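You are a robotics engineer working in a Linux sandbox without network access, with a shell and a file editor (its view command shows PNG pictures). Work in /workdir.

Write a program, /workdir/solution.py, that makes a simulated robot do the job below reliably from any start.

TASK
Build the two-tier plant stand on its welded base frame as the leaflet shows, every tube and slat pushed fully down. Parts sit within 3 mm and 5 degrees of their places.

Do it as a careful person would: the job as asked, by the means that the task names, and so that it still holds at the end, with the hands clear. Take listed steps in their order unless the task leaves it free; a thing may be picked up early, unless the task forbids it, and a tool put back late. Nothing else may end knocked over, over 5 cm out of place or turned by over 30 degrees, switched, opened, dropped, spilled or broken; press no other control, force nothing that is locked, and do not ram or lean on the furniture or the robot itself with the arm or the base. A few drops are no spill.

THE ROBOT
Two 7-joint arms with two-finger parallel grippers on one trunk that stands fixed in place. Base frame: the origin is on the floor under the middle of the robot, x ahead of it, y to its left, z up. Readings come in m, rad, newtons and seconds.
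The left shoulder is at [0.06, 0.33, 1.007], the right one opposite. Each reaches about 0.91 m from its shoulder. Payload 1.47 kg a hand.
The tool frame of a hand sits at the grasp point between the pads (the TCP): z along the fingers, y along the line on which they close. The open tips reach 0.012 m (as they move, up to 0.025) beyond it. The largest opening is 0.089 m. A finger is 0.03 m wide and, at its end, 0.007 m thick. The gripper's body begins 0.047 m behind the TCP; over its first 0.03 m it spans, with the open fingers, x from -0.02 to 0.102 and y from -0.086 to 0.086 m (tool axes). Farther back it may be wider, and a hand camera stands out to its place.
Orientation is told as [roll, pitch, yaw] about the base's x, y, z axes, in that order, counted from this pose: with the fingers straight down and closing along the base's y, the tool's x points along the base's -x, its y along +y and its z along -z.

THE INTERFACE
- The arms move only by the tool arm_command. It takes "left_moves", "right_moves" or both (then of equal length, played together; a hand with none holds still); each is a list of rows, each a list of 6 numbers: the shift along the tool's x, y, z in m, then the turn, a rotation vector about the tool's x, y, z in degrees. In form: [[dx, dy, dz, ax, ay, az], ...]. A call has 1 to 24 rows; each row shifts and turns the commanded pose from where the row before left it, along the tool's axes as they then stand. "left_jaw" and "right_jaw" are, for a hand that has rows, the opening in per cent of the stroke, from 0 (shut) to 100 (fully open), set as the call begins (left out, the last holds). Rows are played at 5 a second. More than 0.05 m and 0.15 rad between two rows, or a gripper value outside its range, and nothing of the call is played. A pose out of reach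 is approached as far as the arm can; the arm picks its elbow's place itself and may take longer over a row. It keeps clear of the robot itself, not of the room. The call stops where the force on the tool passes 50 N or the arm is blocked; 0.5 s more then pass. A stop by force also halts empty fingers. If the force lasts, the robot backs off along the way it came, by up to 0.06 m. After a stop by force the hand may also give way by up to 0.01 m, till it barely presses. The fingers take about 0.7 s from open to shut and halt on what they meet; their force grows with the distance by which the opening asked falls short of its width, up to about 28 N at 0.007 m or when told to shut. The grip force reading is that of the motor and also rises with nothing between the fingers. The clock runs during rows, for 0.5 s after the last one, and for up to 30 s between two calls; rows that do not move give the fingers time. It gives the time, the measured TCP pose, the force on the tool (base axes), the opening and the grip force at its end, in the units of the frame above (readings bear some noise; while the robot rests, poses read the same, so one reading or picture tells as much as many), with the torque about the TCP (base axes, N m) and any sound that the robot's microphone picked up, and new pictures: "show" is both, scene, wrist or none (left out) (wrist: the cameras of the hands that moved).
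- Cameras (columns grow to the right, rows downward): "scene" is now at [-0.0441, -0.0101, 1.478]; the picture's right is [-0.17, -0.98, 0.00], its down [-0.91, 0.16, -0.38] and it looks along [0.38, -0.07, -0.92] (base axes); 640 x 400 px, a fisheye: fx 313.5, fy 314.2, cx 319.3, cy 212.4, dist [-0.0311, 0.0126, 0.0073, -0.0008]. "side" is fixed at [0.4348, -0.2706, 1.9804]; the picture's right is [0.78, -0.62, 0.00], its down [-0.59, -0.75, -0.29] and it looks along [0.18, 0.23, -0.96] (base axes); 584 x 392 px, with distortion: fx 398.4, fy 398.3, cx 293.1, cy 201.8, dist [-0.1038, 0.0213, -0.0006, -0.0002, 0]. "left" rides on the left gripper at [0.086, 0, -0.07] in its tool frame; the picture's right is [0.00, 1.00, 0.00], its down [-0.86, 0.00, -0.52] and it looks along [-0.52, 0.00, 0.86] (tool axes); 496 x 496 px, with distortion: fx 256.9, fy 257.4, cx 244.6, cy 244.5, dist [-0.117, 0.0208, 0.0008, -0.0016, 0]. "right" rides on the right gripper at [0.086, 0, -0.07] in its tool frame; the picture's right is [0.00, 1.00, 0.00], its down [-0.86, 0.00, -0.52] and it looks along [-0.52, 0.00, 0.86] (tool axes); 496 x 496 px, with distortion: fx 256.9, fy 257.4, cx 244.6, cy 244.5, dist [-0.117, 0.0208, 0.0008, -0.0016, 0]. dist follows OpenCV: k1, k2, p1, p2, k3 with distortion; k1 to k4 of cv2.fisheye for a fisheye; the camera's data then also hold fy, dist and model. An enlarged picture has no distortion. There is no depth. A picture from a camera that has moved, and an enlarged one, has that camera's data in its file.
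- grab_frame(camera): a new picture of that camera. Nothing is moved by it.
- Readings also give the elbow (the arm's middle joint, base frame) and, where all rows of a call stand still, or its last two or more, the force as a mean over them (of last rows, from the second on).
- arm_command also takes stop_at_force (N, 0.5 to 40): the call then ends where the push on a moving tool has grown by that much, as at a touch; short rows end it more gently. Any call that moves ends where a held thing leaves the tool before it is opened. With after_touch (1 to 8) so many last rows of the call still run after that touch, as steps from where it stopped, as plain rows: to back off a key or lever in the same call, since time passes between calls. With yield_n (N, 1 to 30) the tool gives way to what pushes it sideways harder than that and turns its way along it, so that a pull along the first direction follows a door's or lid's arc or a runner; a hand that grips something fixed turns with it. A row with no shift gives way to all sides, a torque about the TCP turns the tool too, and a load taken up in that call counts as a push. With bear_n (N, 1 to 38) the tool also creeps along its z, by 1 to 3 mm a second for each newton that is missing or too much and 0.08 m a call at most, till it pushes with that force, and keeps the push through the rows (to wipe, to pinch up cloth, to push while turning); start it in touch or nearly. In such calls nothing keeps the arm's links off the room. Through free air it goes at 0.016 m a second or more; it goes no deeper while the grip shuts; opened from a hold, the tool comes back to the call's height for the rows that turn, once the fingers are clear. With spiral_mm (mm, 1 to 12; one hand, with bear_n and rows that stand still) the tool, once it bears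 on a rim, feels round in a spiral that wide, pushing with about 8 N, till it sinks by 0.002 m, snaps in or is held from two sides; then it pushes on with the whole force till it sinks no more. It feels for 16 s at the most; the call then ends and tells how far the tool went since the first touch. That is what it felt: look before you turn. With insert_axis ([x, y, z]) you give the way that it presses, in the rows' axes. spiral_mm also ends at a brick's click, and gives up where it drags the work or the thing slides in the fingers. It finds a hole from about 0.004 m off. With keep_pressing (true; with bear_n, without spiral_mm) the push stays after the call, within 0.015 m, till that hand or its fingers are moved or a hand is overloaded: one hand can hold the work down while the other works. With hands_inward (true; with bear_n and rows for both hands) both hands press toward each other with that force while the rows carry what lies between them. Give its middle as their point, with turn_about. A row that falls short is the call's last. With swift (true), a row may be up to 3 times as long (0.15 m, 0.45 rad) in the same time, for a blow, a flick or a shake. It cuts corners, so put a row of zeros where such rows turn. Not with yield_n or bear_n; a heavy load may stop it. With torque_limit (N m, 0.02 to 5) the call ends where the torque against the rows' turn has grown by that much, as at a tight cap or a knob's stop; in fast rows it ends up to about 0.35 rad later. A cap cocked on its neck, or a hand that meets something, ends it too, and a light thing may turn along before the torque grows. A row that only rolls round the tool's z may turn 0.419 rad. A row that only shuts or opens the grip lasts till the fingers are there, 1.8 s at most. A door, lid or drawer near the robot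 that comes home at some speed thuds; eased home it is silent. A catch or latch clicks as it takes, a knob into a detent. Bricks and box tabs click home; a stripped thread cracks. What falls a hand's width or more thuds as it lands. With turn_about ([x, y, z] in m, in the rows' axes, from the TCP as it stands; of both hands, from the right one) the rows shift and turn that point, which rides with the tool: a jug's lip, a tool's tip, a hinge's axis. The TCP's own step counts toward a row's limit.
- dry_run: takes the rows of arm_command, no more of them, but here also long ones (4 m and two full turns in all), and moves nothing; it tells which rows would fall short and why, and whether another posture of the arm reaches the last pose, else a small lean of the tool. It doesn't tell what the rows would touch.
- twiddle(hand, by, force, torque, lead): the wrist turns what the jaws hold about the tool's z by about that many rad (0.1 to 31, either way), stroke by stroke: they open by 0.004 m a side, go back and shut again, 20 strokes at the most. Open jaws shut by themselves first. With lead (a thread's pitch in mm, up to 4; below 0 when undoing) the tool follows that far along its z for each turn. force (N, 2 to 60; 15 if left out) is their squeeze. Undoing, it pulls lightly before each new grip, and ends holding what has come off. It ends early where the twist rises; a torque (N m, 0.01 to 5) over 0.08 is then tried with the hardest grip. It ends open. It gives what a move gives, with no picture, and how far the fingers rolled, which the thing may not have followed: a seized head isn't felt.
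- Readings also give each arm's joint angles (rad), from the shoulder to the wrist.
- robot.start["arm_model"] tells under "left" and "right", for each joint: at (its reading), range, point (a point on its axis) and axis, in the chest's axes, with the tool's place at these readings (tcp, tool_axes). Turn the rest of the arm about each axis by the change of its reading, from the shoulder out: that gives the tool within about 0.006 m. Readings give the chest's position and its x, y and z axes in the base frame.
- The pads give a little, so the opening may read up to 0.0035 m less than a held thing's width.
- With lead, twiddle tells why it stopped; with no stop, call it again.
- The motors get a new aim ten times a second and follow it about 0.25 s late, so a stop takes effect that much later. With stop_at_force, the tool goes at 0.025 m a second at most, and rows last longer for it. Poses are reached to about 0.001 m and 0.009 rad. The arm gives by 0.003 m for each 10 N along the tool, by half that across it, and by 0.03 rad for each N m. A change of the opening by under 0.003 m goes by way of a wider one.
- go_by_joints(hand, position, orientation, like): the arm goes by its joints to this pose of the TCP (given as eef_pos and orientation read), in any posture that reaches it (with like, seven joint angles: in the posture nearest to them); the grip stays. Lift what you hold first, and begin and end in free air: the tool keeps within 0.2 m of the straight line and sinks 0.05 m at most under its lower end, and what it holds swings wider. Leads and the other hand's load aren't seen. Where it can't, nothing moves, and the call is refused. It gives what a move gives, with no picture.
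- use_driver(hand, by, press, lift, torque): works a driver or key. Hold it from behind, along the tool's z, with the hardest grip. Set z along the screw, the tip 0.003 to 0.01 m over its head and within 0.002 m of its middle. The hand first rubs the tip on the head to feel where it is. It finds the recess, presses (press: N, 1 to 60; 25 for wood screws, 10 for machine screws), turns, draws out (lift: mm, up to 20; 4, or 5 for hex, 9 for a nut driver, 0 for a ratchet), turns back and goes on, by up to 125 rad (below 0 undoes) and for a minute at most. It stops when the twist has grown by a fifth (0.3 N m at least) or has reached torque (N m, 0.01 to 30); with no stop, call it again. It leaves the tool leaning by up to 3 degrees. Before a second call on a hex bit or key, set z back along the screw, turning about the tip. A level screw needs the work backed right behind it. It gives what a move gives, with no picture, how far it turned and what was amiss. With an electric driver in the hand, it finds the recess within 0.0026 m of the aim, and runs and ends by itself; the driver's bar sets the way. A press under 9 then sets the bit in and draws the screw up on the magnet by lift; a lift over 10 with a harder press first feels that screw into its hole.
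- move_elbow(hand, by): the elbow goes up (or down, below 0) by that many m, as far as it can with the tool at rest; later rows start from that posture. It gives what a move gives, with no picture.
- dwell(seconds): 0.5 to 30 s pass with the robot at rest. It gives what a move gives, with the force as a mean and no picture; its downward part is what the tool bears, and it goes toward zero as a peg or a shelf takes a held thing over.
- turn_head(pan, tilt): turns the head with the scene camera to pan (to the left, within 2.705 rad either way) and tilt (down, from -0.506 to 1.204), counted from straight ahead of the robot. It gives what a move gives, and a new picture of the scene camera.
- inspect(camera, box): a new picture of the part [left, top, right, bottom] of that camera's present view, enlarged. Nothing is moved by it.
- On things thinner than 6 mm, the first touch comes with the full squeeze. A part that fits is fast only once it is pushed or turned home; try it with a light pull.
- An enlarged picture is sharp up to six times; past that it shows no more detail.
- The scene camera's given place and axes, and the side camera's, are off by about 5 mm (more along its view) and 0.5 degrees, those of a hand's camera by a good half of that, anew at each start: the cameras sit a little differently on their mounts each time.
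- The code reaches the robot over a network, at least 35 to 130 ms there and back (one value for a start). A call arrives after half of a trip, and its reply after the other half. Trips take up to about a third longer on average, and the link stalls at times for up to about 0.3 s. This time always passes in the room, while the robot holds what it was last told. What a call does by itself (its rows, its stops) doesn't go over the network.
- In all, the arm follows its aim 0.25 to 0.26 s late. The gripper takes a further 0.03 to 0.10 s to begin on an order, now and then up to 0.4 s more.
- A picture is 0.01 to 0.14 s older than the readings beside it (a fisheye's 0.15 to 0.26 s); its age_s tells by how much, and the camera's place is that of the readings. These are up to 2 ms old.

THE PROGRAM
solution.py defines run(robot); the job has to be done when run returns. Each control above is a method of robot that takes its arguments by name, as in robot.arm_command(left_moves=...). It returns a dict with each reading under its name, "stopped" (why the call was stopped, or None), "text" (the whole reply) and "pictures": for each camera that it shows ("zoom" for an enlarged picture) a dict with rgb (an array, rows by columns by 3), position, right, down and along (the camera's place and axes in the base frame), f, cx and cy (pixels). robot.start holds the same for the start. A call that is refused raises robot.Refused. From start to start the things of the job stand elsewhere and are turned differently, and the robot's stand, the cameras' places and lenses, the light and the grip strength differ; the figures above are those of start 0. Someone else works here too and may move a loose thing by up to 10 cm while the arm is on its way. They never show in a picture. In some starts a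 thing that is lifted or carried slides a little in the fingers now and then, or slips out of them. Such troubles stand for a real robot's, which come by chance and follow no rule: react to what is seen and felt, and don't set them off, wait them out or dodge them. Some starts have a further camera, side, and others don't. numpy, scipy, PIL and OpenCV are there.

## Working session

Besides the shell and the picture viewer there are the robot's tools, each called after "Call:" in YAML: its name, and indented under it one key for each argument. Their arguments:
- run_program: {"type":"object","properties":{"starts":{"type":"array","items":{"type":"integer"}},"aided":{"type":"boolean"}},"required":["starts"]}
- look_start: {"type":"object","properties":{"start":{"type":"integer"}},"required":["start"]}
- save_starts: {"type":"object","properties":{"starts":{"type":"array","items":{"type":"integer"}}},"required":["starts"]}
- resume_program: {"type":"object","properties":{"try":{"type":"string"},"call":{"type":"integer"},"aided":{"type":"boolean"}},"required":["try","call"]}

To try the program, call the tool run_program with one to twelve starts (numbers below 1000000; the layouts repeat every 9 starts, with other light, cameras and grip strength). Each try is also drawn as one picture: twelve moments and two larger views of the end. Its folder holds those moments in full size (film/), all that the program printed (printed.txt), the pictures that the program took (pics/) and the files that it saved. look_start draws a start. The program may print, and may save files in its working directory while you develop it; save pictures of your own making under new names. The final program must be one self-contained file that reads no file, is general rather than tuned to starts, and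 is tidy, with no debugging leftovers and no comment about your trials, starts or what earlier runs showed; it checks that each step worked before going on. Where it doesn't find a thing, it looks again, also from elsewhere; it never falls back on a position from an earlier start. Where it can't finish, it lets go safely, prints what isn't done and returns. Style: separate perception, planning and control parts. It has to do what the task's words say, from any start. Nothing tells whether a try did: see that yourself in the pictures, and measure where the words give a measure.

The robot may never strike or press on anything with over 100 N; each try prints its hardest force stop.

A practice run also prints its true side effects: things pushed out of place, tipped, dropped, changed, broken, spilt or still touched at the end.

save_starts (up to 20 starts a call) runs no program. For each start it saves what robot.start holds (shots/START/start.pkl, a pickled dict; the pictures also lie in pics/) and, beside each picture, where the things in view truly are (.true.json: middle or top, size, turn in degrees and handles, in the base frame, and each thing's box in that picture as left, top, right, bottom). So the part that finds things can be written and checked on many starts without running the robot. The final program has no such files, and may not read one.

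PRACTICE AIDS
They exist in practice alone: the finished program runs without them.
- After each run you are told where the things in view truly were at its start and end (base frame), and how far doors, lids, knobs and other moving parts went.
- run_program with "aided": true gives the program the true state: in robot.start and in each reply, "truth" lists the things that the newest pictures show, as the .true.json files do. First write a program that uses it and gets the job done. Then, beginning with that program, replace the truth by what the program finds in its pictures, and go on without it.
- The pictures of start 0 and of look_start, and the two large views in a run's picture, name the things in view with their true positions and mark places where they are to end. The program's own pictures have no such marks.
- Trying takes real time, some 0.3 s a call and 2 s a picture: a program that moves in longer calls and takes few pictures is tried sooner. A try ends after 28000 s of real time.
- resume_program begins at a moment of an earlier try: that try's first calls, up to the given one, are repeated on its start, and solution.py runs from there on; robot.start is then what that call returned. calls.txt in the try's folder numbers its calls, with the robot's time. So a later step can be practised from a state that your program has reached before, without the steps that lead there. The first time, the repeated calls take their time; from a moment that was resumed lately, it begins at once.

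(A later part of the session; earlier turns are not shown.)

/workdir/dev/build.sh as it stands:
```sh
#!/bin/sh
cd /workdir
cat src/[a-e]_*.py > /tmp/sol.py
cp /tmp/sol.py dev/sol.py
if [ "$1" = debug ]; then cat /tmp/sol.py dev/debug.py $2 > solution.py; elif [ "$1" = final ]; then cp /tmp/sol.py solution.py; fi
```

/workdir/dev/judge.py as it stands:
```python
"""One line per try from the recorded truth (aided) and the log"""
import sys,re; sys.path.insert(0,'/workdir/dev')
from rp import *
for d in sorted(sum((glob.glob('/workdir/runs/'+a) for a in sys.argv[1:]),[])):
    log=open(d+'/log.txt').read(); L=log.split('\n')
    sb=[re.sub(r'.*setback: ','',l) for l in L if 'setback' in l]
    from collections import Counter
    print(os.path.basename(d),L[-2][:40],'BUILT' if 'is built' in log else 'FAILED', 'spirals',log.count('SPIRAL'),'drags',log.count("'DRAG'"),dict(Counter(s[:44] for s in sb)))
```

Call:
run_program:
  starts: [9,10,11,12,13,14]
  aided: true

```text
start 9: the program ran to its end; ended at 600 s after 343 calls; force stops 0; side effects: none; picture: runs/011_start9/film.png
truly, at the start (base frame, m): upright tube middle [0.569, -0.203, 0.808], turned -89.0 degrees; upright tube middle [0.57, -0.267, 0.808], turned -89.0 degrees; upright tube middle [0.621, -0.202, 0.808], turned -89.0 degrees; upright tube middle [0.622, -0.266, 0.808], turned -89.0 degrees; top rail middle [0.737, -0.201, 0.776], turned -89.0 degrees; top rail middle [0.738, -0.265, 0.776], turned -89.0 degrees; wooden slat middle [0.677, 0.187, 0.747], turned 2.0 degrees; wooden slat middle [0.75, 0.253, 0.747], turned -7.0 degrees; wooden slat middle [0.74, 0.324, 0.747], turned 2.0 degrees; wooden slat middle [0.732, 0.39, 0.747], turned 0.0 degrees; wooden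 slat middle [0.855, 0.456, 0.747], turned -7.0 degrees; wooden slat middle [0.729, -0.338, 0.747], turned -2.0 degrees; wooden slat middle [0.738, -0.426, 0.747], turned -8.0 degrees; welded base frame middle [0.755, 0.0, 0.764], turned -90.0 degrees; wooden parts holder middle [0.691, -0.234, 0.751], turned -89.0 degrees
truly, at the end (base frame, m): upright tube middle [0.736, 0.101, 0.824], turned 0.0 degrees; upright tube middle [0.576, 0.101, 0.824], turned 0.0 degrees; upright tube middle [0.736, -0.099, 0.824], turned -90.0 degrees; upright tube middle [0.576, -0.099, 0.824], turned 0.0 degrees; top rail middle [0.656, 0.101, 0.888], turned -90.0 degrees; top rail middle [0.656, -0.099, 0.888], turned -90.0 degrees; wooden slat middle [0.703, 0.001, 0.771], turned -90.0 degrees; wooden slat middle [0.656, 0.001, 0.771], turned -90.0 degrees; wooden slat middle [0.611, 0.001, 0.771], turned -90.0 degrees; wooden slat middle [0.679, 0.001, 0.911], turned -90.0 degrees; wooden slat middle [0.587, 0.001, 0.911], turned -90.0 degrees; wooden slat middle [0.725, 0.001, 0.911], turned 90.0 degrees; wooden slat middle [0.633, 0.0, 0.911], turned 90.0 degrees; wooden parts holder middle [0.691, -0.234, 0.751], turned -89.0 degrees
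the plant stand is built

start 10: the program ran to its end; ended at 756 s after 424 calls; force stops 0; side effects: none; picture: runs/011_start10/film.png
truly, at the start (base frame, m): upright tube middle [0.571, -0.18, 0.808], turned -91.0 degrees; upright tube middle [0.57, -0.244, 0.808], turned -91.0 degrees; upright tube middle [0.623, -0.181, 0.808], turned -91.0 degrees; upright tube middle [0.622, -0.245, 0.808], turned -91.0 degrees; top rail middle [0.739, -0.184, 0.776], turned -91.0 degrees; top rail middle [0.738, -0.248, 0.776], turned -91.0 degrees; wooden slat middle [0.756, 0.192, 0.747], turned -1.0 degrees; wooden slat middle [0.764, 0.244, 0.747], turned 2.0 degrees; wooden slat middle [0.745, 0.32, 0.747], turned 6.0 degrees; wooden slat middle [0.764, 0.387, 0.747], turned 1.0 degrees; wooden slat middle [0.761, 0.467, 0.747], turned 5.0 degrees; wooden slat middle [0.74, -0.324, 0.747], turned -4.0 degrees; wooden slat middle [0.716, -0.436, 0.747], turned 16.0 degrees; wooden parts holder middle [0.692, -0.215, 0.751], turned -91.0 degrees
truly, at the end (base frame, m): upright tube middle [0.737, 0.119, 0.824], turned 0.0 degrees; upright tube middle [0.576, 0.12, 0.824], turned -90.0 degrees; upright tube middle [0.735, -0.081, 0.824], turned 180.0 degrees; upright tube middle [0.575, -0.08, 0.824], turned -91.0 degrees; top rail middle [0.657, 0.12, 0.888], turned -90.0 degrees; top rail middle [0.655, -0.08, 0.888], turned -90.0 degrees; wooden slat middle [0.702, 0.019, 0.771], turned -90.0 degrees; wooden slat middle [0.656, 0.02, 0.771], turned -90.0 degrees; wooden slat middle [0.61, 0.02, 0.771], turned -90.0 degrees; wooden slat middle [0.725, 0.019, 0.911], turned -90.0 degrees; wooden slat middle [0.587, 0.021, 0.911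], turned -91.0 degrees; wooden slat middle [0.679, 0.019, 0.911], turned 89.0 degrees; wooden slat middle [0.632, 0.021, 0.911], turned 89.0 degrees; wooden parts holder middle [0.692, -0.215, 0.751], turned -91.0 degrees
setback: the left hand shut to 0 mm instead of 30 mm
setback: the part slipped out of the left hand
setback: the part slipped out of the left hand
the plant stand is built

start 11: the program ran to its end; ended at 591 s after 347 calls; force stops 0; side effects: none; picture: runs/011_start11/film.png
truly, at the start (base frame, m): upright tube middle [0.565, -0.207, 0.808], turned -91.0 degrees; upright tube middle [0.563, -0.271, 0.808], turned -91.0 degrees; upright tube middle [0.617, -0.208, 0.808], turned -91.0 degrees; upright tube middle [0.615, -0.272, 0.808], turned -91.0 degrees; top rail middle [0.733, -0.211, 0.776], turned -91.0 degrees; top rail middle [0.731, -0.275, 0.776], turned -91.0 degrees; wooden slat middle [0.758, 0.172, 0.747], turned -12.0 degrees; wooden slat middle [0.753, 0.244, 0.747], turned -1.0 degrees; wooden slat middle [0.718, 0.315, 0.747], turned -6.0 degrees; wooden slat middle [0.75, 0.379, 0.747], turned -3.0 degrees; wooden slat middle [0.707, 0.445, 0.747], turned -8.0 degrees; wooden slat middle [0.795, -0.345, 0.747], turned -1.0 degrees; wooden slat middle [0.644, -0.426, 0.747], turned 8.0 degrees; wooden parts holder middle [0.686, -0.242, 0.751], turned -91.0 degrees
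truly, at the end (base frame, m): upright tube middle [0.737, 0.099, 0.824], turned 0.0 degrees; upright tube middle [0.577, 0.099, 0.824], turned -90.0 degrees; upright tube middle [0.737, -0.102, 0.824], turned 180.0 degrees; upright tube middle [0.577, -0.102, 0.824], turned -90.0 degrees; top rail middle [0.657, 0.099, 0.888], turned -90.0 degrees; top rail middle [0.657, -0.102, 0.888], turned -90.0 degrees; wooden slat middle [0.704, -0.002, 0.771], turned -90.0 degrees; wooden slat middle [0.657, -0.002, 0.771], turned -90.0 degrees; wooden slat middle [0.588, -0.002, 0.911], turned -90.0 degrees; wooden slat middle [0.726, -0.002, 0.911], turned -90.0 degrees; wooden slat middle [0.635, -0.001, 0.911], turned -90.0 degrees; wooden slat middle [0.68, -0.001, 0.911], turned 90.0 degrees; wooden slat middle [0.611, -0.002, 0.771], turned 90.0 degrees; wooden parts holder middle [0.686, -0.242, 0.751], turned -91.0 degrees
the plant stand is built

start 12: the program ran to its end; ended at 640 s after 376 calls; force stops 0; side effects: none; picture: runs/011_start12/film.png
truly, at the start (base frame, m): upright tube middle [0.585, -0.163, 0.808], turned -100.0 degrees; upright tube middle [0.574, -0.226, 0.808], turned -100.0 degrees; upright tube middle [0.636, -0.172, 0.808], turned -100.0 degrees; upright tube middle [0.625, -0.235, 0.808], turned -100.0 degrees; top rail middle [0.75, -0.192, 0.776], turned -100.0 degrees; top rail middle [0.739, -0.255, 0.776], turned -100.0 degrees; wooden slat middle [0.684, 0.165, 0.747], turned 6.0 degrees; wooden slat middle [0.685, 0.254, 0.747], turned 1.0 degrees; wooden slat middle [0.733, 0.318, 0.747], turned 4.0 degrees; wooden slat middle [0.748, 0.376, 0.747], turned 0.0 degrees; wooden slat middle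 [0.705, 0.452, 0.747], turned 6.0 degrees; wooden slat middle [0.846, -0.345, 0.747], turned -2.0 degrees; wooden slat middle [0.709, -0.441, 0.747], turned 16.0 degrees; wooden parts holder middle [0.7, -0.216, 0.751], turned -100.0 degrees; welded base frame middle [0.755, 0.0, 0.764], turned -90.0 degrees
truly, at the end (base frame, m): upright tube middle [0.738, 0.12, 0.824], turned -91.0 degrees; upright tube middle [0.737, -0.08, 0.824], turned 180.0 degrees; upright tube middle [0.578, 0.121, 0.824], turned -90.0 degrees; upright tube middle [0.577, -0.079, 0.824], turned -91.0 degrees; top rail middle [0.658, 0.121, 0.888], turned -90.0 degrees; top rail middle [0.657, -0.079, 0.888], turned -90.0 degrees; wooden slat middle [0.658, 0.021, 0.771], turned -90.0 degrees; wooden slat middle [0.704, 0.02, 0.771], turned -90.0 degrees; wooden slat middle [0.612, 0.02, 0.771], turned -90.0 degrees; wooden slat middle [0.726, 0.021, 0.912], turned -90.0 degrees; wooden slat middle [0.635, 0.021, 0.912], turned -90.0 degrees; wooden slat middle [0.588, 0.022, 0.911], turned 90.0 degrees; wooden slat middle [0.68, 0.021, 0.912], turned 90.0 degrees; wooden parts holder middle [0.7, -0.215, 0.751], turned -100.0 degrees
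setback: the fingers met something beside the slat
the plant stand is built

start 13: the program ran to its end; ended at 634 s after 383 calls; force stops 0; side effects: none; picture: runs/011_start13/film.png
truly, at the start (base frame, m): upright tube middle [0.605, -0.173, 0.808], turned -92.0 degrees; upright tube middle [0.603, -0.237, 0.808], turned -92.0 degrees; upright tube middle [0.657, -0.175, 0.808], turned -92.0 degrees; upright tube middle [0.655, -0.239, 0.808], turned -92.0 degrees; top rail middle [0.773, -0.179, 0.776], turned -92.0 degrees; top rail middle [0.771, -0.243, 0.776], turned -92.0 degrees; wooden slat middle [0.697, 0.151, 0.747], turned 3.0 degrees; wooden slat middle [0.771, 0.232, 0.747], turned -8.0 degrees; wooden slat middle [0.691, 0.308, 0.747], turned -4.0 degrees; wooden slat middle [0.747, 0.381, 0.747], turned 5.0 degrees; wooden slat middle [0.755, 0.468, 0.747], turned -15.0 degrees; wooden slat middle [0.684, -0.343, 0.747], turned 2.0 degrees; wooden slat middle [0.644, -0.432, 0.747], turned -3.0 degrees
truly, at the end (base frame, m): upright tube middle [0.738, 0.109, 0.824], turned -90.0 degrees; upright tube middle [0.578, 0.11, 0.824], turned -90.0 degrees; upright tube middle [0.737, -0.091, 0.824], turned 180.0 degrees; upright tube middle [0.577, -0.09, 0.824], turned -90.0 degrees; top rail middle [0.658, 0.11, 0.888], turned -90.0 degrees; top rail middle [0.657, -0.09, 0.888], turned -90.0 degrees; wooden slat middle [0.704, 0.009, 0.771], turned -90.0 degrees; wooden slat middle [0.612, 0.01, 0.771], turned -90.0 degrees; wooden slat middle [0.657, 0.01, 0.771], turned -90.0 degrees; wooden slat middle [0.635, 0.011, 0.911], turned -90.0 degrees; wooden slat middle [0.589, 0.01, 0.911], turned -90.0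 degrees; wooden slat middle [0.726, 0.009, 0.911], turned 90.0 degrees; wooden slat middle [0.68, 0.01, 0.911], turned 90.0 degrees; wooden parts holder middle [0.726, -0.209, 0.751], turned -92.0 degrees
setback: the part slipped out of the right hand
the plant stand is built

start 14: the program ran to its end; ended at 575 s after 336 calls; force stops 0; side effects: none; picture: runs/011_start14/film.png
truly, at the start (base frame, m): upright tube middle [0.623, -0.21, 0.808], turned -88.0 degrees; upright tube middle [0.625, -0.274, 0.808], turned -88.0 degrees; upright tube middle [0.674, -0.208, 0.808], turned -88.0 degrees; upright tube middle [0.677, -0.272, 0.808], turned -88.0 degrees; top rail middle [0.79, -0.203, 0.776], turned -88.0 degrees; top rail middle [0.793, -0.267, 0.776], turned -88.0 degrees; wooden slat middle [0.658, 0.171, 0.747], turned 6.0 degrees; wooden slat middle [0.718, 0.25, 0.747], turned -7.0 degrees; wooden slat middle [0.694, 0.316, 0.747], turned 0.0 degrees; wooden slat middle [0.753, 0.382, 0.747], turned 1.0 degrees; wooden slat middle [0.742, 0.486, 0.747], turned -24.0 degrees; wooden slat middle [0.775, -0.344, 0.747], turned 4.0 degrees; wooden slat middle [0.66, -0.429, 0.747], turned -15.0 degrees; workshop door middle [-0.001, -0.727, 1.023], turned to 0.0 degrees (shut 0.0, open 95.0); welded base frame middle [0.755, 0.0, 0.764], turned -90.0 degrees
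truly, at the end (base frame, m): upright tube middle [0.738, 0.099, 0.824], turned -90.0 degrees; upright tube middle [0.578, 0.1, 0.824], turned 0.0 degrees; upright tube middle [0.737, -0.101, 0.824], turned -90.0 degrees; upright tube middle [0.577, -0.1, 0.824], turned 0.0 degrees; top rail middle [0.658, 0.099, 0.888], turned -90.0 degrees; top rail middle [0.657, -0.1, 0.888], turned -90.0 degrees; wooden slat middle [0.704, 0.0, 0.771], turned -90.0 degrees; wooden slat middle [0.658, -0.001, 0.771], turned -90.0 degrees; wooden slat middle [0.612, 0.0, 0.771], turned -90.0 degrees; wooden slat middle [0.681, -0.001, 0.911], turned -90.0 degrees; wooden slat middle [0.589, -0.001, 0.912], turned -90.0 degrees; wooden slat middle [0.727, 0.0, 0.911], turned 90.0 degrees; wooden slat middle [0.635, -0.001, 0.911], turned 90.0 degrees; wooden parts holder middle [0.746, -0.237, 0.751], turned -88.0 degrees
truly, parts that move: workshop door turns from 0 (shut) to 95 (open) degrees: 0 at the start, 0 to 0 on the way, 0 at the end
the plant stand is built
```

```bash
cd /workdir && python3 dev/judge.py '011_*' && python3 dev/drops.py '011_*' && python3 dev/events.py '011_*' | cut -c1-170 && grep -h "route" runs/011_start9/log.txt | cut -c1-220
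```

```text
011_start10  424  756.1 cpu 110.369162279 BUILT spirals 0 drags 0 {'the left hand shut to 0 mm instead of 30 mm': 1, 'the part slipped out of the left hand': 2}
011_start11  347  590.7 cpu 70.749881615 BUILT spirals 0 drags 0 {}
011_start12  376  639.9 cpu 84.617938108 BUILT spirals 0 drags 0 {'the fingers met something beside the slat': 1}
011_start13  383  634.2 cpu 84.662995852 BUILT spirals 0 drags 0 {'the part slipped out of the right hand': 1}
011_start14  336  574.6 cpu 72.160432853 BUILT spirals 0 drags 0 {}
011_start9  343  599.9 cpu 69.741014127 BUILT spirals 0 drags 0 {}
011_start10 272 REAL wooden slat [0.765, 0.387, 0.938] 'top slat 1' => [([0.749, 0.241, 0.747], -35.0, 0)]
011_start10 301 REAL wooden slat [0.75, 0.242, 0.748] 'top slat 1' => []
011_start13 278 REAL wooden slat [0.644, -0.432, 0.748] 'top slat 2' => []
== 011_start10
   67 MOVED wooden slat [0.764, 0.244, 0.747] 2.0 0 -> [0.798, 0.175, 0.747] 3.0 0 hand 59 mm
  186 held right upright tube since 182 moved [-1.2 -0.5  2.7] tilt 0 -> 1 rows 9 arm F 2.0 z906 
  209 held right upright tube since 204 moved [-0.   0.5 -0.7] tilt 0 -> 2 rows 3 arm F 1.0 z917 
  272 LOST left wooden slat since 268 arm_command 15 stopped in row 12 (left hand): the held thing left the tool; the comma
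  301 LOST left wooden slat since 299 arm_command 7 
  375 held right wooden slat since 371 moved [-1.7 -0.3  3.8] tilt 0 -> 0 rows 16 arm F 1.0 z974 
== 011_start11
  190 held right upright tube since 187 moved [-0.3 -0.4 -0.2] tilt 0 -> 2 rows 5 arm F 2.0 z914 
  194 held right upright tube since 190 moved [-0.2  0.1  0.1] tilt 2 -> 0 rows 2 arm F 1.0 z890 
  212 held right top rail since 209 moved [-1.6 -0.7  3. ] tilt 1 -> 1 rows 4 arm F 2.0 z946 
  256 held left wooden slat since 252 moved [-2.2  0.4  3.5] tilt 0 -> 0 rows 14 arm F 0.0 z974 
  324 MOVED wooden slat [0.592, -0.002, 0.912] -90.0 0 -> [0.588, -0.002, 0.911] -90.0 0 hand 43 mm
== 011_start12
   49 MOVED wooden slat [0.684, 0.165, 0.747] 6.0 0 -> [0.698, 0.173, 0.748] 6.0 0 hand 58 mm
   50 MOVED wooden slat [0.698, 0.173, 0.748] 6.0 0 -> [0.744, 0.198, 0.747] 5.0 0 hand 40 mm
  167 held right upright tube since 162 moved [-0.5 -0.5 -0.1] tilt 0 -> 2 rows 8 arm F 2.0 z916 
  172 held right upright tube since 167 moved [-0.6  0.6 -0.1] tilt 2 -> 0 rows 1 arm F 2.0 z894 
  191 held right upright tube since 186 moved [ 0.2 -0.   0.2] tilt 0 -> 2 rows 5 arm F 2.0 z916 
  195 held right upright tube since 191 moved [ 0.   0.1 -0.2] tilt 2 -> 0 rows 2 arm F 2.0 z893 
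== 011_start13
   52 held left wooden slat since 49 moved [-2.   0.6  3.9] tilt 0 -> 4 rows 1 arm F 1.0 z835 
   57 held left wooden slat since 52 moved [-0.6 -0.7 -0.5] tilt 4 -> 0 rows 10 arm F 1.0 z798 the force on the tool changed 
   96 held left wooden slat since 92 moved [-2.4 -0.   3.9] tilt 0 -> 0 rows 14 arm F 2.0 z834 
  278 LOST right wooden slat since 276 arm_command 8 stopped in row 8 (right hand): the held thing left the tool; the comma
== 011_start14
== 011_start9
  298 MOVED top rail [0.66, -0.099, 0.889] -90.0 0 -> [0.656, -0.099, 0.888] -90.0 0 hand 118 mm
  51  121.0   route [([673, 186, 834], False), ([701, 6, 834], False), ([701, 6, 834], False)] 0.8s
  71  151.9   route [([746, 253, 835], False), ([656, 6, 835], False), ([656, 6, 835], False)] 1.2s
  91  183.5   route [([735, 327, 834], False), ([609, 7, 834], False), ([609, 7, 834], False)] 0.6s
 111  215.7   route [([568, -194, 904], False), ([759, 133, 916], False), ([759, 133, 916], False)] 0.6s
 137  256.4   route [([612, -203, 908], False), ([630, -160, 910], False), ([758, -128, 916], False), ([758, -128, 916], False)] 0.7s
 162  292.2   route [([560, -266, 892], False), ([655, -80, 902], False), ([606, 138, 913], False), ([606, 138, 913], False)] 0.6s
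 186  330.3   route [([612, -267, 882], False), ([605, -151, 915], False), ([605, -151, 915], False)] 0.5s
 206  365.4   route [([731, -203, 947], False), ([650, 101, 959], False), ([650, 101, 959], False)] 0.7s
 226  401.1   route [([730, -266, 946], False), ([649, -98, 958], False), ([649, -98, 958], False)] 0.5s
 247  433.5   route [([722, -338, 962], False), ([725, -5, 973], False), ([725, -5, 973], False)] 0.7s
 269  470.2   route [([726, 391, 966], False), ([678, 7, 975], False), ([678, 7, 975], False)] 0.7s
 290  504.9   route [([733, -426, 966], False), ([633, -4, 975], False), ([633, -4, 975], False)] 0.6s
 312  541.2   route [([850, 457, 965], False), ([586, 7, 974], False), ([586, 7, 974], False)] 0.8s
```

View /workdir/runs/011_start10/film.png

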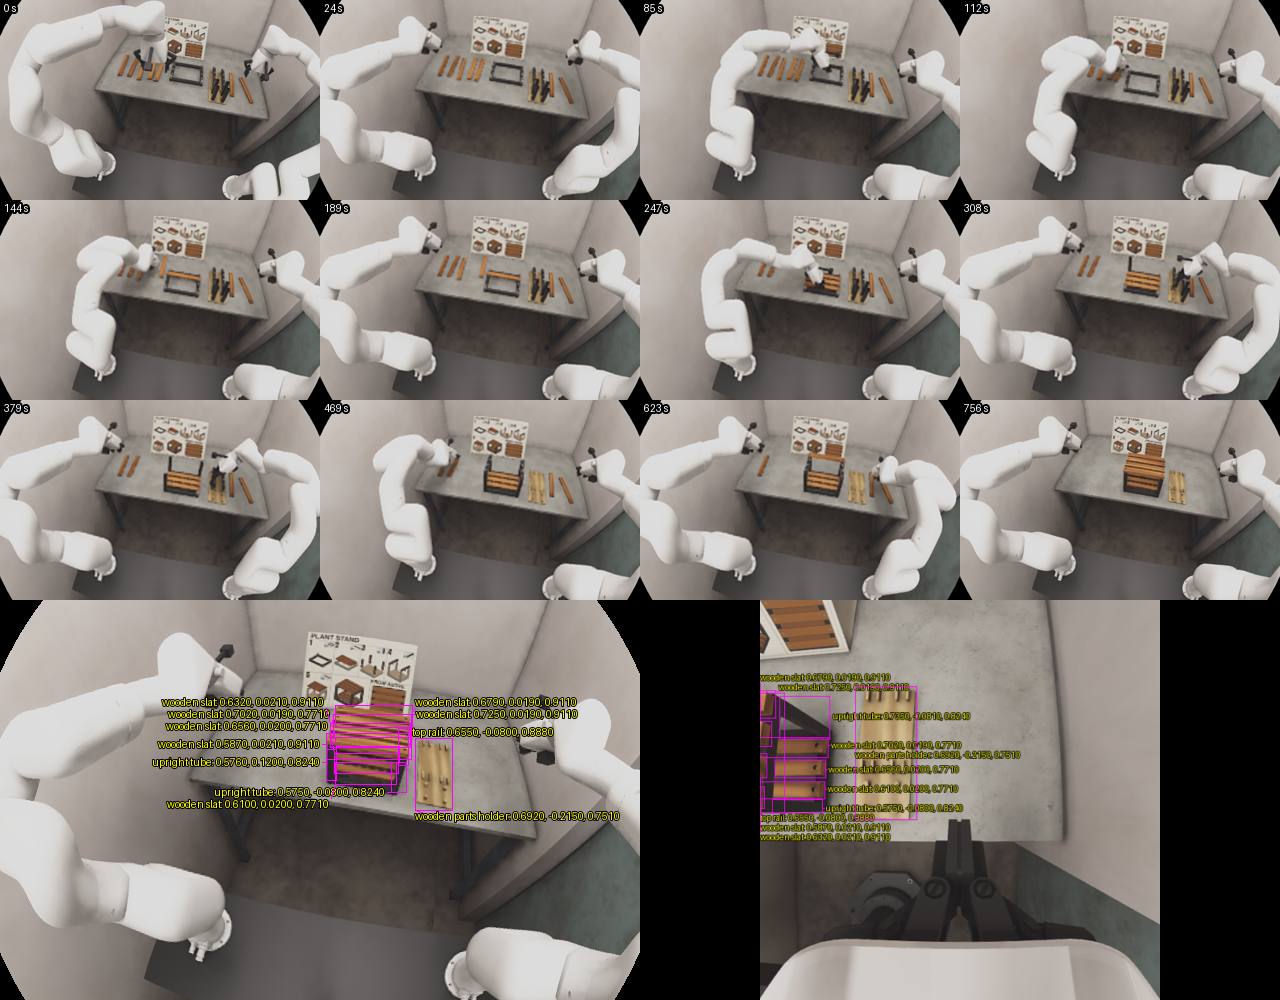

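```bash
cd /workdir && cp -r src /tmp/src_011 && dev/build.sh final && cp solution.py /tmp/solution_final_011.py && dev/build.sh debug dev/x_drop.py && python3 -c "import solution"
```

```text
(no output)
```

Call:
run_program:
  starts: [15,16,17,18,19,20,21,22]
  aided: true

```text
start 15: the program ran to its end; ended at 930 s after 502 calls; force stops 0; side effects: none; picture: runs/012_start15/film.png
truly, at the start (base frame, m): upright tube middle [0.551, -0.207, 0.808], turned -87.0 degrees; upright tube middle [0.554, -0.271, 0.808], turned -87.0 degrees; upright tube middle [0.602, -0.203, 0.808], turned -87.0 degrees; upright tube middle [0.606, -0.267, 0.808], turned -87.0 degrees; top rail middle [0.718, -0.196, 0.776], turned -87.0 degrees; top rail middle [0.722, -0.26, 0.776], turned -87.0 degrees; wooden slat middle [0.654, 0.186, 0.747], turned 10.0 degrees; wooden slat middle [0.729, 0.257, 0.747], turned 2.0 degrees; wooden slat middle [0.737, 0.312, 0.747], turned 1.0 degrees; wooden slat middle [0.777, 0.373, 0.747], turned 6.0 degrees; wooden slat middle [0.825, 0.482, 0.747], turned 19.0 degrees; wooden slat middle [0.764, -0.345, 0.747], turned 3.0 degrees; wooden slat middle [0.758, -0.434, 0.747], turned -8.0 degrees; wooden parts holder middle [0.674, -0.231, 0.751], turned -87.0 degrees; welded base frame middle [0.755, 0.0, 0.764], turned -90.0 degrees
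truly, at the end (base frame, m): upright tube middle [0.74, 0.102, 0.824], turned 0.0 degrees; upright tube middle [0.58, 0.104, 0.824], turned 0.0 degrees; upright tube middle [0.738, -0.098, 0.824], turned -90.0 degrees; upright tube middle [0.578, -0.096, 0.824], turned 0.0 degrees; top rail middle [0.659, 0.103, 0.888], turned -90.0 degrees; top rail middle [0.658, -0.097, 0.888], turned -91.0 degrees; wooden slat middle [0.705, 0.003, 0.771], turned -90.0 degrees; wooden slat middle [0.659, 0.003, 0.771], turned -91.0 degrees; wooden slat middle [0.613, 0.004, 0.771], turned -90.0 degrees; wooden slat middle [0.728, 0.002, 0.911], turned -90.0 degrees; wooden slat middle [0.59, 0.004, 0.911], turned -90.0 degrees; wooden slat middle [0.682, 0.003, 0.911], turned 89.0 degrees; wooden slat middle [0.636, 0.003, 0.911], turned 90.0 degrees; wooden parts holder middle [0.674, -0.235, 0.751], turned -87.0 degrees
setback: test drop
setback: test drop
setback: the top rail couldn't be gripped where it lay, and was drawn aside
setback: the right hand shut to 0 mm instead of 30 mm
setback: test drop
the plant stand is built

start 16: the program ran to its end; ended at 1151 s after 501 calls; force stops 0; side effects: none; picture: runs/012_start16/film.png
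truly, at the start (base frame, m): upright tube middle [0.549, -0.182, 0.808], turned -94.0 degrees; upright tube middle [0.545, -0.246, 0.808], turned -94.0 degrees; upright tube middle [0.601, -0.186, 0.808], turned -94.0 degrees; upright tube middle [0.597, -0.25, 0.808], turned -94.0 degrees; top rail middle [0.717, -0.193, 0.776], turned -94.0 degrees; top rail middle [0.712, -0.257, 0.776], turned -94.0 degrees; wooden slat middle [0.736, 0.152, 0.747], turned 0.0 degrees; wooden slat middle [0.739, 0.236, 0.747], turned -8.0 degrees; wooden slat middle [0.772, 0.327, 0.747], turned -2.0 degrees; wooden slat middle [0.731, 0.384, 0.747], turned -3.0 degrees; wooden slat middle [0.767, 0.48, 0.747], turned 19.0 degrees; wooden slat middle [0.782, -0.333, 0.747], turned 5.0 degrees; wooden slat middle [0.743, -0.431, 0.747], turned -11.0 degrees; wooden parts holder middle [0.669, -0.222, 0.751], turned -94.0 degrees; welded base frame middle [0.755, 0.0, 0.764], turned -90.0 degrees
truly, at the end (base frame, m): upright tube middle [0.653, 0.038, 0.789], turned 157.0 degrees; upright tube middle [0.734, -0.088, 0.824], turned -91.0 degrees; upright tube middle [0.737, 0.112, 0.824], turned -91.0 degrees; upright tube middle [0.577, 0.115, 0.824], turned -91.0 degrees; top rail middle [0.717, -0.193, 0.776], turned -94.0 degrees; top rail middle [0.712, -0.257, 0.776], turned -94.0 degrees; wooden slat middle [0.702, 0.013, 0.771], turned -91.0 degrees; wooden slat middle [0.655, 0.013, 0.771], turned -91.0 degrees; wooden slat middle [0.609, 0.015, 0.771], turned -91.0 degrees; wooden slat middle [0.731, 0.384, 0.747], turned -3.0 degrees; wooden slat middle [0.767, 0.48, 0.747], turned 19.0 degrees; wooden slat middle [0.782, -0.333, 0.747], turned 5.0 degrees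; wooden slat middle [0.743, -0.431, 0.747], turned -11.0 degrees; wooden parts holder middle [0.669, -0.222, 0.751], turned -94.0 degrees
setback: the part slipped out of the left hand
setback: the fingers met something beside the slat
setback: test drop
setback: test drop
setback: no part is to be had for upright 4
setback: no part is to be had for upright 4
setback: no part is to be had for upright 4
setback: no part is to be had for upright 4
not done: upright 4, top rail 1, top rail 2, top slat 1, top slat 2, top slat 3, top slat 4

start 17: the program ran to its end; ended at 1070 s after 559 calls; force stops 0; side effects: none; picture: runs/012_start17/film.png
truly, at the start (base frame, m): upright tube middle [0.574, -0.156, 0.808], turned -94.0 degrees; upright tube middle [0.569, -0.22, 0.808], turned -94.0 degrees; upright tube middle [0.625, -0.16, 0.808], turned -94.0 degrees; upright tube middle [0.621, -0.224, 0.808], turned -94.0 degrees; top rail middle [0.741, -0.168, 0.776], turned -94.0 degrees; top rail middle [0.737, -0.232, 0.776], turned -94.0 degrees; wooden slat middle [0.653, 0.174, 0.747], turned -7.0 degrees; wooden slat middle [0.777, 0.255, 0.747], turned 4.0 degrees; wooden slat middle [0.752, 0.315, 0.747], turned -2.0 degrees; wooden slat middle [0.779, 0.382, 0.747], turned 4.0 degrees; wooden slat middle [0.765, 0.476, 0.747], turned -2.0 degrees; wooden slat middle [0.834, -0.336, 0.747], turned 3.0 degrees; wooden slat middle [0.774, -0.446, 0.747], turned 31.0 degrees; wooden parts holder middle [0.693, -0.197, 0.751], turned -94.0 degrees
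truly, at the end (base frame, m): upright tube middle [0.738, 0.124, 0.824], turned -90.0 degrees; upright tube middle [0.578, 0.125, 0.824], turned -90.0 degrees; upright tube middle [0.737, -0.076, 0.824], turned 180.0 degrees; upright tube middle [0.577, -0.075, 0.824], turned -90.0 degrees; top rail middle [0.658, 0.125, 0.888], turned -90.0 degrees; top rail middle [0.657, -0.075, 0.888], turned -90.0 degrees; wooden slat middle [0.704, 0.025, 0.771], turned -90.0 degrees; wooden slat middle [0.635, 0.025, 0.911], turned -90.0 degrees; wooden slat middle [0.589, 0.025, 0.911], turned -90.0 degrees; wooden slat middle [0.658, 0.024, 0.771], turned -90.0 degrees; wooden slat middle [0.727, 0.024, 0.911], turned -90.0 degrees; wooden slat middle [0.613, 0.025, 0.771], turned 90.0 degrees; wooden slat middle [0.681, 0.025, 0.911], turned 90.0 degrees; wooden parts holder middle [0.693, -0.194, 0.751], turned -95.0 degrees
setback: the part slipped out of the left hand
setback: the part slipped out of the left hand
setback: the fingers met something beside the slat
setback: test drop
setback: test drop
setback: the top rail couldn't be gripped where it lay, and was drawn aside
setback: the slat couldn't be gripped where it lay, and was drawn aside
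the plant stand is built

start 18: the program ran to its end; ended at 2021 s after 914 calls; force stops 0; side effects: none; picture: runs/012_start18/film.png
truly, at the start (base frame, m): upright tube middle [0.569, -0.203, 0.808], turned -89.0 degrees; upright tube middle [0.57, -0.267, 0.808], turned -89.0 degrees; upright tube middle [0.621, -0.202, 0.808], turned -89.0 degrees; upright tube middle [0.622, -0.266, 0.808], turned -89.0 degrees; top rail middle [0.737, -0.201, 0.776], turned -89.0 degrees; top rail middle [0.738, -0.265, 0.776], turned -89.0 degrees; wooden slat middle [0.677, 0.187, 0.747], turned 2.0 degrees; wooden slat middle [0.75, 0.253, 0.747], turned -7.0 degrees; wooden slat middle [0.74, 0.324, 0.747], turned 2.0 degrees; wooden slat middle [0.732, 0.39, 0.747], turned 0.0 degrees; wooden slat middle [0.855, 0.456, 0.747], turned -7.0 degrees; wooden slat middle [0.729, -0.338, 0.747], turned -2.0 degrees; wooden slat middle [0.738, -0.426, 0.747], turned -8.0 degrees; welded base frame middle [0.755, 0.0, 0.764], turned -90.0 degrees
truly, at the end (base frame, m): upright tube middle [0.738, 0.1, 0.824], turned 0.0 degrees; upright tube middle [0.578, 0.1, 0.824], turned -90.0 degrees; upright tube middle [0.738, -0.1, 0.824], turned -90.0 degrees; upright tube middle [0.578, -0.099, 0.824], turned 0.0 degrees; top rail middle [0.658, 0.1, 0.888], turned -90.0 degrees; top rail middle [0.692, -0.193, 0.763], turned -137.0 degrees; wooden slat middle [0.704, 0.0, 0.771], turned -90.0 degrees; wooden slat middle [0.659, 0.0, 0.771], turned -90.0 degrees; wooden slat middle [0.612, 0.001, 0.771], turned -90.0 degrees; wooden slat middle [0.732, 0.39, 0.747], turned 0.0 degrees; wooden slat middle [0.855, 0.456, 0.747], turned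 -7.0 degrees; wooden slat middle [0.678, 0.241, 0.747], turned 0.0 degrees; wooden slat middle [0.738, -0.426, 0.747], turned -8.0 degrees; wooden parts holder middle [0.687, -0.237, 0.751], turned -89.0 degrees
setback: test drop
setback: test drop
setback: test drop
setback: the right hand fell short of its goal
setback: the right hand fell short of its goal
setback: the right hand fell short of its goal
setback: the right hand fell short of its goal
setback: the right hand fell short of its goal
setback: the right hand fell short of its goal
setback: the right hand fell short of its goal
setback: the right hand fell short of its goal
setback: the part slipped out of the right hand
setback: the slat was put down, to be taken anew
setback: the top rail couldn't be gripped where it lay, and was drawn aside
setback: the top rail couldn't be gripped where it lay, and was drawn aside
setback: the top rail couldn't be gripped where it lay, and was drawn aside
setback: the top rail couldn't be gripped where it lay, and was drawn aside
setback: the top rail couldn't be gripped where it lay, and was drawn aside
setback: the top rail couldn't be gripped where it lay, and was drawn aside
setback: the top rail couldn't be gripped where it lay, and was drawn aside
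setback: the top rail couldn't be gripped where it lay, and was drawn aside
setback: the top rail couldn't be gripped where it lay, and was drawn aside
not done: top rail 2, top slat 1, top slat 2, top slat 3, top slat 4

start 19: the program ran to its end; ended at 2046 s after 1001 calls; force stops 0; side effects: none; picture: runs/012_start19/film.png
truly, at the start (base frame, m): upright tube middle [0.571, -0.18, 0.808], turned -91.0 degrees; upright tube middle [0.57, -0.244, 0.808], turned -91.0 degrees; upright tube middle [0.623, -0.181, 0.808], turned -91.0 degrees; upright tube middle [0.622, -0.245, 0.808], turned -91.0 degrees; top rail middle [0.739, -0.184, 0.776], turned -91.0 degrees; top rail middle [0.738, -0.248, 0.776], turned -91.0 degrees; wooden slat middle [0.756, 0.192, 0.747], turned -1.0 degrees; wooden slat middle [0.764, 0.243, 0.747], turned 2.0 degrees; wooden slat middle [0.745, 0.32, 0.747], turned 6.0 degrees; wooden slat middle [0.764, 0.386, 0.747], turned 1.0 degrees; wooden slat middle [0.761, 0.467, 0.747], turned 5.0 degrees; wooden slat middle [0.739, -0.325, 0.747], turned -4.0 degrees; wooden slat middle [0.716, -0.436, 0.747], turned 16.0 degrees; workshop door middle [-0.001, -0.727, 1.023], turned to 0.0 degrees (shut 0.0, open 95.0); welded base frame middle [0.755, 0.0, 0.764], turned -90.0 degrees
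truly, at the end (base frame, m): upright tube middle [0.739, 0.116, 0.824], turned -1.0 degrees; upright tube middle [0.58, 0.118, 0.824], turned -1.0 degrees; upright tube middle [0.737, -0.083, 0.824], turned 179.0 degrees; upright tube middle [0.577, -0.082, 0.824], turned 89.0 degrees; top rail middle [0.66, 0.117, 0.888], turned -90.0 degrees; top rail middle [0.836, -0.048, 0.75], turned -121.0 degrees; wooden slat middle [0.705, 0.017, 0.771], turned -91.0 degrees; wooden slat middle [0.658, 0.017, 0.771], turned -91.0 degrees; wooden slat middle [0.612, 0.018, 0.771], turned -90.0 degrees; wooden slat middle [0.764, 0.386, 0.747], turned 1.0 degrees; wooden slat middle [0.761, 0.467, 0.747], turned 5.0 degrees; wooden slat middle [0.739, -0.325, 0.747], turned -4.0 degrees; wooden slat middle [0.716, -0.436, 0.747], turned 16.0 degrees; wooden parts holder middle [0.694, -0.237, 0.751], turned -87.0 degrees
truly, parts that move: workshop door turns from 0 (shut) to 95 (open) degrees: 0 at the start, 0 to 0 on the way, 0 at the end
setback: the slat isn't where it was
setback: the part slipped out of the left hand
setback: the slat was put down, to be taken anew
setback: test drop
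setback: test drop
setback: the upright was put down, to be taken anew
setback: test drop
setback: the right hand fell short of its goal
setback: the top rail couldn't be gripped where it lay, and was drawn aside
setback: the top rail couldn't be gripped where it lay, and was drawn aside
setback: the top rail couldn't be gripped where it lay, and was drawn aside
setback: the top rail couldn't be gripped where it lay, and was drawn aside
setback: the top rail couldn't be gripped where it lay, and was drawn aside
setback: the top rail couldn't be gripped where it lay, and was drawn aside
setback: the top rail couldn't be gripped where it lay, and was drawn aside
setback: the top rail couldn't be gripped where it lay, and was drawn aside
setback: the top rail couldn't be gripped where it lay, and was drawn aside
setback: the top rail couldn't be gripped where it lay, and was drawn aside
setback: the top rail couldn't be gripped where it lay, and was drawn aside
setback: the top rail couldn't be gripped where it lay, and was drawn aside
setback: the top rail couldn't be gripped where it lay, and was drawn aside
setback: the top rail couldn't be gripped where it lay, and was drawn aside
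setback: the top rail couldn't be gripped where it lay, and was drawn aside
setback: the top rail couldn't be gripped where it lay, and was drawn aside
setback: the top rail couldn't be gripped where it lay, and was drawn aside
setback: the top rail couldn't be gripped where it lay, and was drawn aside
not done: top rail 2, top slat 1, top slat 2, top slat 3, top slat 4

start 20: the program ran to its end; ended at 839 s after 488 calls; force stops 0; side effects: none; picture: runs/012_start20/film.png
truly, at the start (base frame, m): upright tube middle [0.565, -0.207, 0.808], turned -91.0 degrees; upright tube middle [0.563, -0.271, 0.808], turned -91.0 degrees; upright tube middle [0.617, -0.208, 0.808], turned -91.0 degrees; upright tube middle [0.615, -0.272, 0.808], turned -91.0 degrees; top rail middle [0.733, -0.211, 0.776], turned -91.0 degrees; top rail middle [0.731, -0.275, 0.776], turned -91.0 degrees; wooden slat middle [0.758, 0.172, 0.747], turned -12.0 degrees; wooden slat middle [0.753, 0.244, 0.747], turned -1.0 degrees; wooden slat middle [0.718, 0.315, 0.747], turned -6.0 degrees; wooden slat middle [0.75, 0.379, 0.747], turned -3.0 degrees; wooden slat middle [0.707, 0.445, 0.747], turned -8.0 degrees; wooden slat middle [0.795, -0.345, 0.747], turned -1.0 degrees; wooden slat middle [0.644, -0.426, 0.747], turned 8.0 degrees; workshop door middle [-0.001, -0.727, 1.023], turned to 0.0 degrees (shut 0.0, open 95.0)
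truly, at the end (base frame, m): upright tube middle [0.737, 0.101, 0.824], turned 0.0 degrees; upright tube middle [0.577, 0.101, 0.824], turned -90.0 degrees; upright tube middle [0.736, -0.099, 0.824], turned 180.0 degrees; upright tube middle [0.576, -0.099, 0.824], turned -90.0 degrees; top rail middle [0.657, 0.101, 0.888], turned -90.0 degrees; top rail middle [0.656, -0.099, 0.888], turned -90.0 degrees; wooden slat middle [0.703, 0.001, 0.771], turned -90.0 degrees; wooden slat middle [0.657, 0.001, 0.771], turned -90.0 degrees; wooden slat middle [0.61, 0.001, 0.771], turned -90.0 degrees; wooden slat middle [0.679, 0.001, 0.911], turned -90.0 degrees; wooden slat middle [0.587, 0.001, 0.911], turned -90.0 degrees; wooden slat middle [0.634, 0.002, 0.911], turned 90.0 degrees; wooden slat middle [0.726, 0.001, 0.911], turned 90.0 degrees; wooden parts holder middle [0.686, -0.242, 0.751], turned -91.0 degrees
truly, parts that move: workshop door turns from 0 (shut) to 95 (open) degrees: 0 at the start, 0 to 0 on the way, 0 at the end
setback: test drop
setback: test drop
setback: test drop
setback: the right hand shut to 0 mm instead of 30 mm
the plant stand is built

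start 21: the program ran to its end; ended at 957 s after 537 calls; force stops 0; side effects: none; picture: runs/012_start21/film.png
truly, at the start (base frame, m): upright tube middle [0.585, -0.163, 0.808], turned -100.0 degrees; upright tube middle [0.574, -0.226, 0.808], turned -100.0 degrees; upright tube middle [0.636, -0.172, 0.808], turned -100.0 degrees; upright tube middle [0.625, -0.235, 0.808], turned -100.0 degrees; top rail middle [0.75, -0.192, 0.776], turned -100.0 degrees; top rail middle [0.739, -0.255, 0.776], turned -100.0 degrees; wooden slat middle [0.684, 0.165, 0.747], turned 6.0 degrees; wooden slat middle [0.685, 0.254, 0.747], turned 1.0 degrees; wooden slat middle [0.733, 0.318, 0.747], turned 4.0 degrees; wooden slat middle [0.748, 0.376, 0.747], turned 0.0 degrees; wooden slat middle [0.705, 0.452, 0.747], turned 6.0 degrees; wooden slat middle [0.846, -0.345, 0.747], turned -2.0 degrees; wooden slat middle [0.709, -0.441, 0.747], turned 16.0 degrees; welded base frame middle [0.755, 0.0, 0.764], turned -90.0 degrees; wooden parts holder middle [0.7, -0.216, 0.751], turned -100.0 degrees
truly, at the end (base frame, m): upright tube middle [0.738, 0.118, 0.824], turned -91.0 degrees; upright tube middle [0.736, -0.082, 0.824], turned 179.0 degrees; upright tube middle [0.578, 0.12, 0.824], turned -91.0 degrees; upright tube middle [0.576, -0.08, 0.824], turned -91.0 degrees; top rail middle [0.658, 0.119, 0.888], turned -91.0 degrees; top rail middle [0.656, -0.081, 0.888], turned -91.0 degrees; wooden slat middle [0.703, 0.019, 0.771], turned -91.0 degrees; wooden slat middle [0.657, 0.019, 0.771], turned -91.0 degrees; wooden slat middle [0.611, 0.02, 0.771], turned -90.0 degrees; wooden slat middle [0.726, 0.019, 0.911], turned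 -90.0 degrees; wooden slat middle [0.634, 0.019, 0.911], turned -91.0 degrees; wooden slat middle [0.588, 0.021, 0.911], turned 89.0 degrees; wooden slat middle [0.68, 0.02, 0.911], turned 89.0 degrees; wooden parts holder middle [0.699, -0.216, 0.751], turned -100.0 degrees
setback: the fingers met something beside the slat
setback: upright 1 doesn't look seated
setback: test drop
setback: test drop
setback: test drop
setback: the slat couldn't be gripped where it lay, and was drawn aside
the plant stand is built

start 22: the program ran to its end; ended at 829 s after 472 calls; force stops 0; side effects: none; picture: runs/012_start22/film.png
truly, at the start (base frame, m): upright tube middle [0.605, -0.173, 0.808], turned -92.0 degrees; upright tube middle [0.603, -0.237, 0.808], turned -92.0 degrees; upright tube middle [0.657, -0.175, 0.808], turned -92.0 degrees; upright tube middle [0.655, -0.239, 0.808], turned -92.0 degrees; top rail middle [0.773, -0.179, 0.776], turned -92.0 degrees; top rail middle [0.771, -0.243, 0.776], turned -92.0 degrees; wooden slat middle [0.697, 0.151, 0.747], turned 3.0 degrees; wooden slat middle [0.771, 0.232, 0.747], turned -8.0 degrees; wooden slat middle [0.691, 0.308, 0.747], turned -4.0 degrees; wooden slat middle [0.747, 0.381, 0.747], turned 5.0 degrees; wooden slat middle [0.755, 0.468, 0.747], turned -15.0 degrees; wooden slat middle [0.684, -0.343, 0.747], turned 2.0 degrees; wooden slat middle [0.644, -0.432, 0.747], turned -3.0 degrees; welded base frame middle [0.755, 0.0, 0.764], turned -90.0 degrees; wooden parts holder middle [0.726, -0.209, 0.751], turned -92.0 degrees
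truly, at the end (base frame, m): upright tube middle [0.739, 0.112, 0.824], turned 0.0 degrees; upright tube middle [0.578, -0.088, 0.824], turned 180.0 degrees; upright tube middle [0.738, -0.088, 0.824], turned 180.0 degrees; upright tube middle [0.579, 0.113, 0.824], turned -90.0 degrees; top rail middle [0.659, 0.112, 0.888], turned -90.0 degrees; top rail middle [0.658, -0.088, 0.888], turned -90.0 degrees; wooden slat middle [0.704, 0.013, 0.771], turned 90.0 degrees; wooden slat middle [0.613, 0.013, 0.771], turned -90.0 degrees; wooden slat middle [0.659, 0.013, 0.771], turned -90.0 degrees; wooden slat middle [0.635, 0.012, 0.911], turned -90.0 degrees; wooden slat middle [0.589, 0.012, 0.911], turned -90.0 degrees; wooden slat middle [0.727, 0.013, 0.911], turned 90.0 degrees; wooden slat middle [0.682, 0.013, 0.911], turned 90.0 degrees; wooden parts holder middle [0.726, -0.21, 0.751], turned -92.0 degrees
setback: test drop
setback: test drop
setback: the upright couldn't be gripped where it lay, and was drawn aside
setback: test drop
the plant stand is built
```

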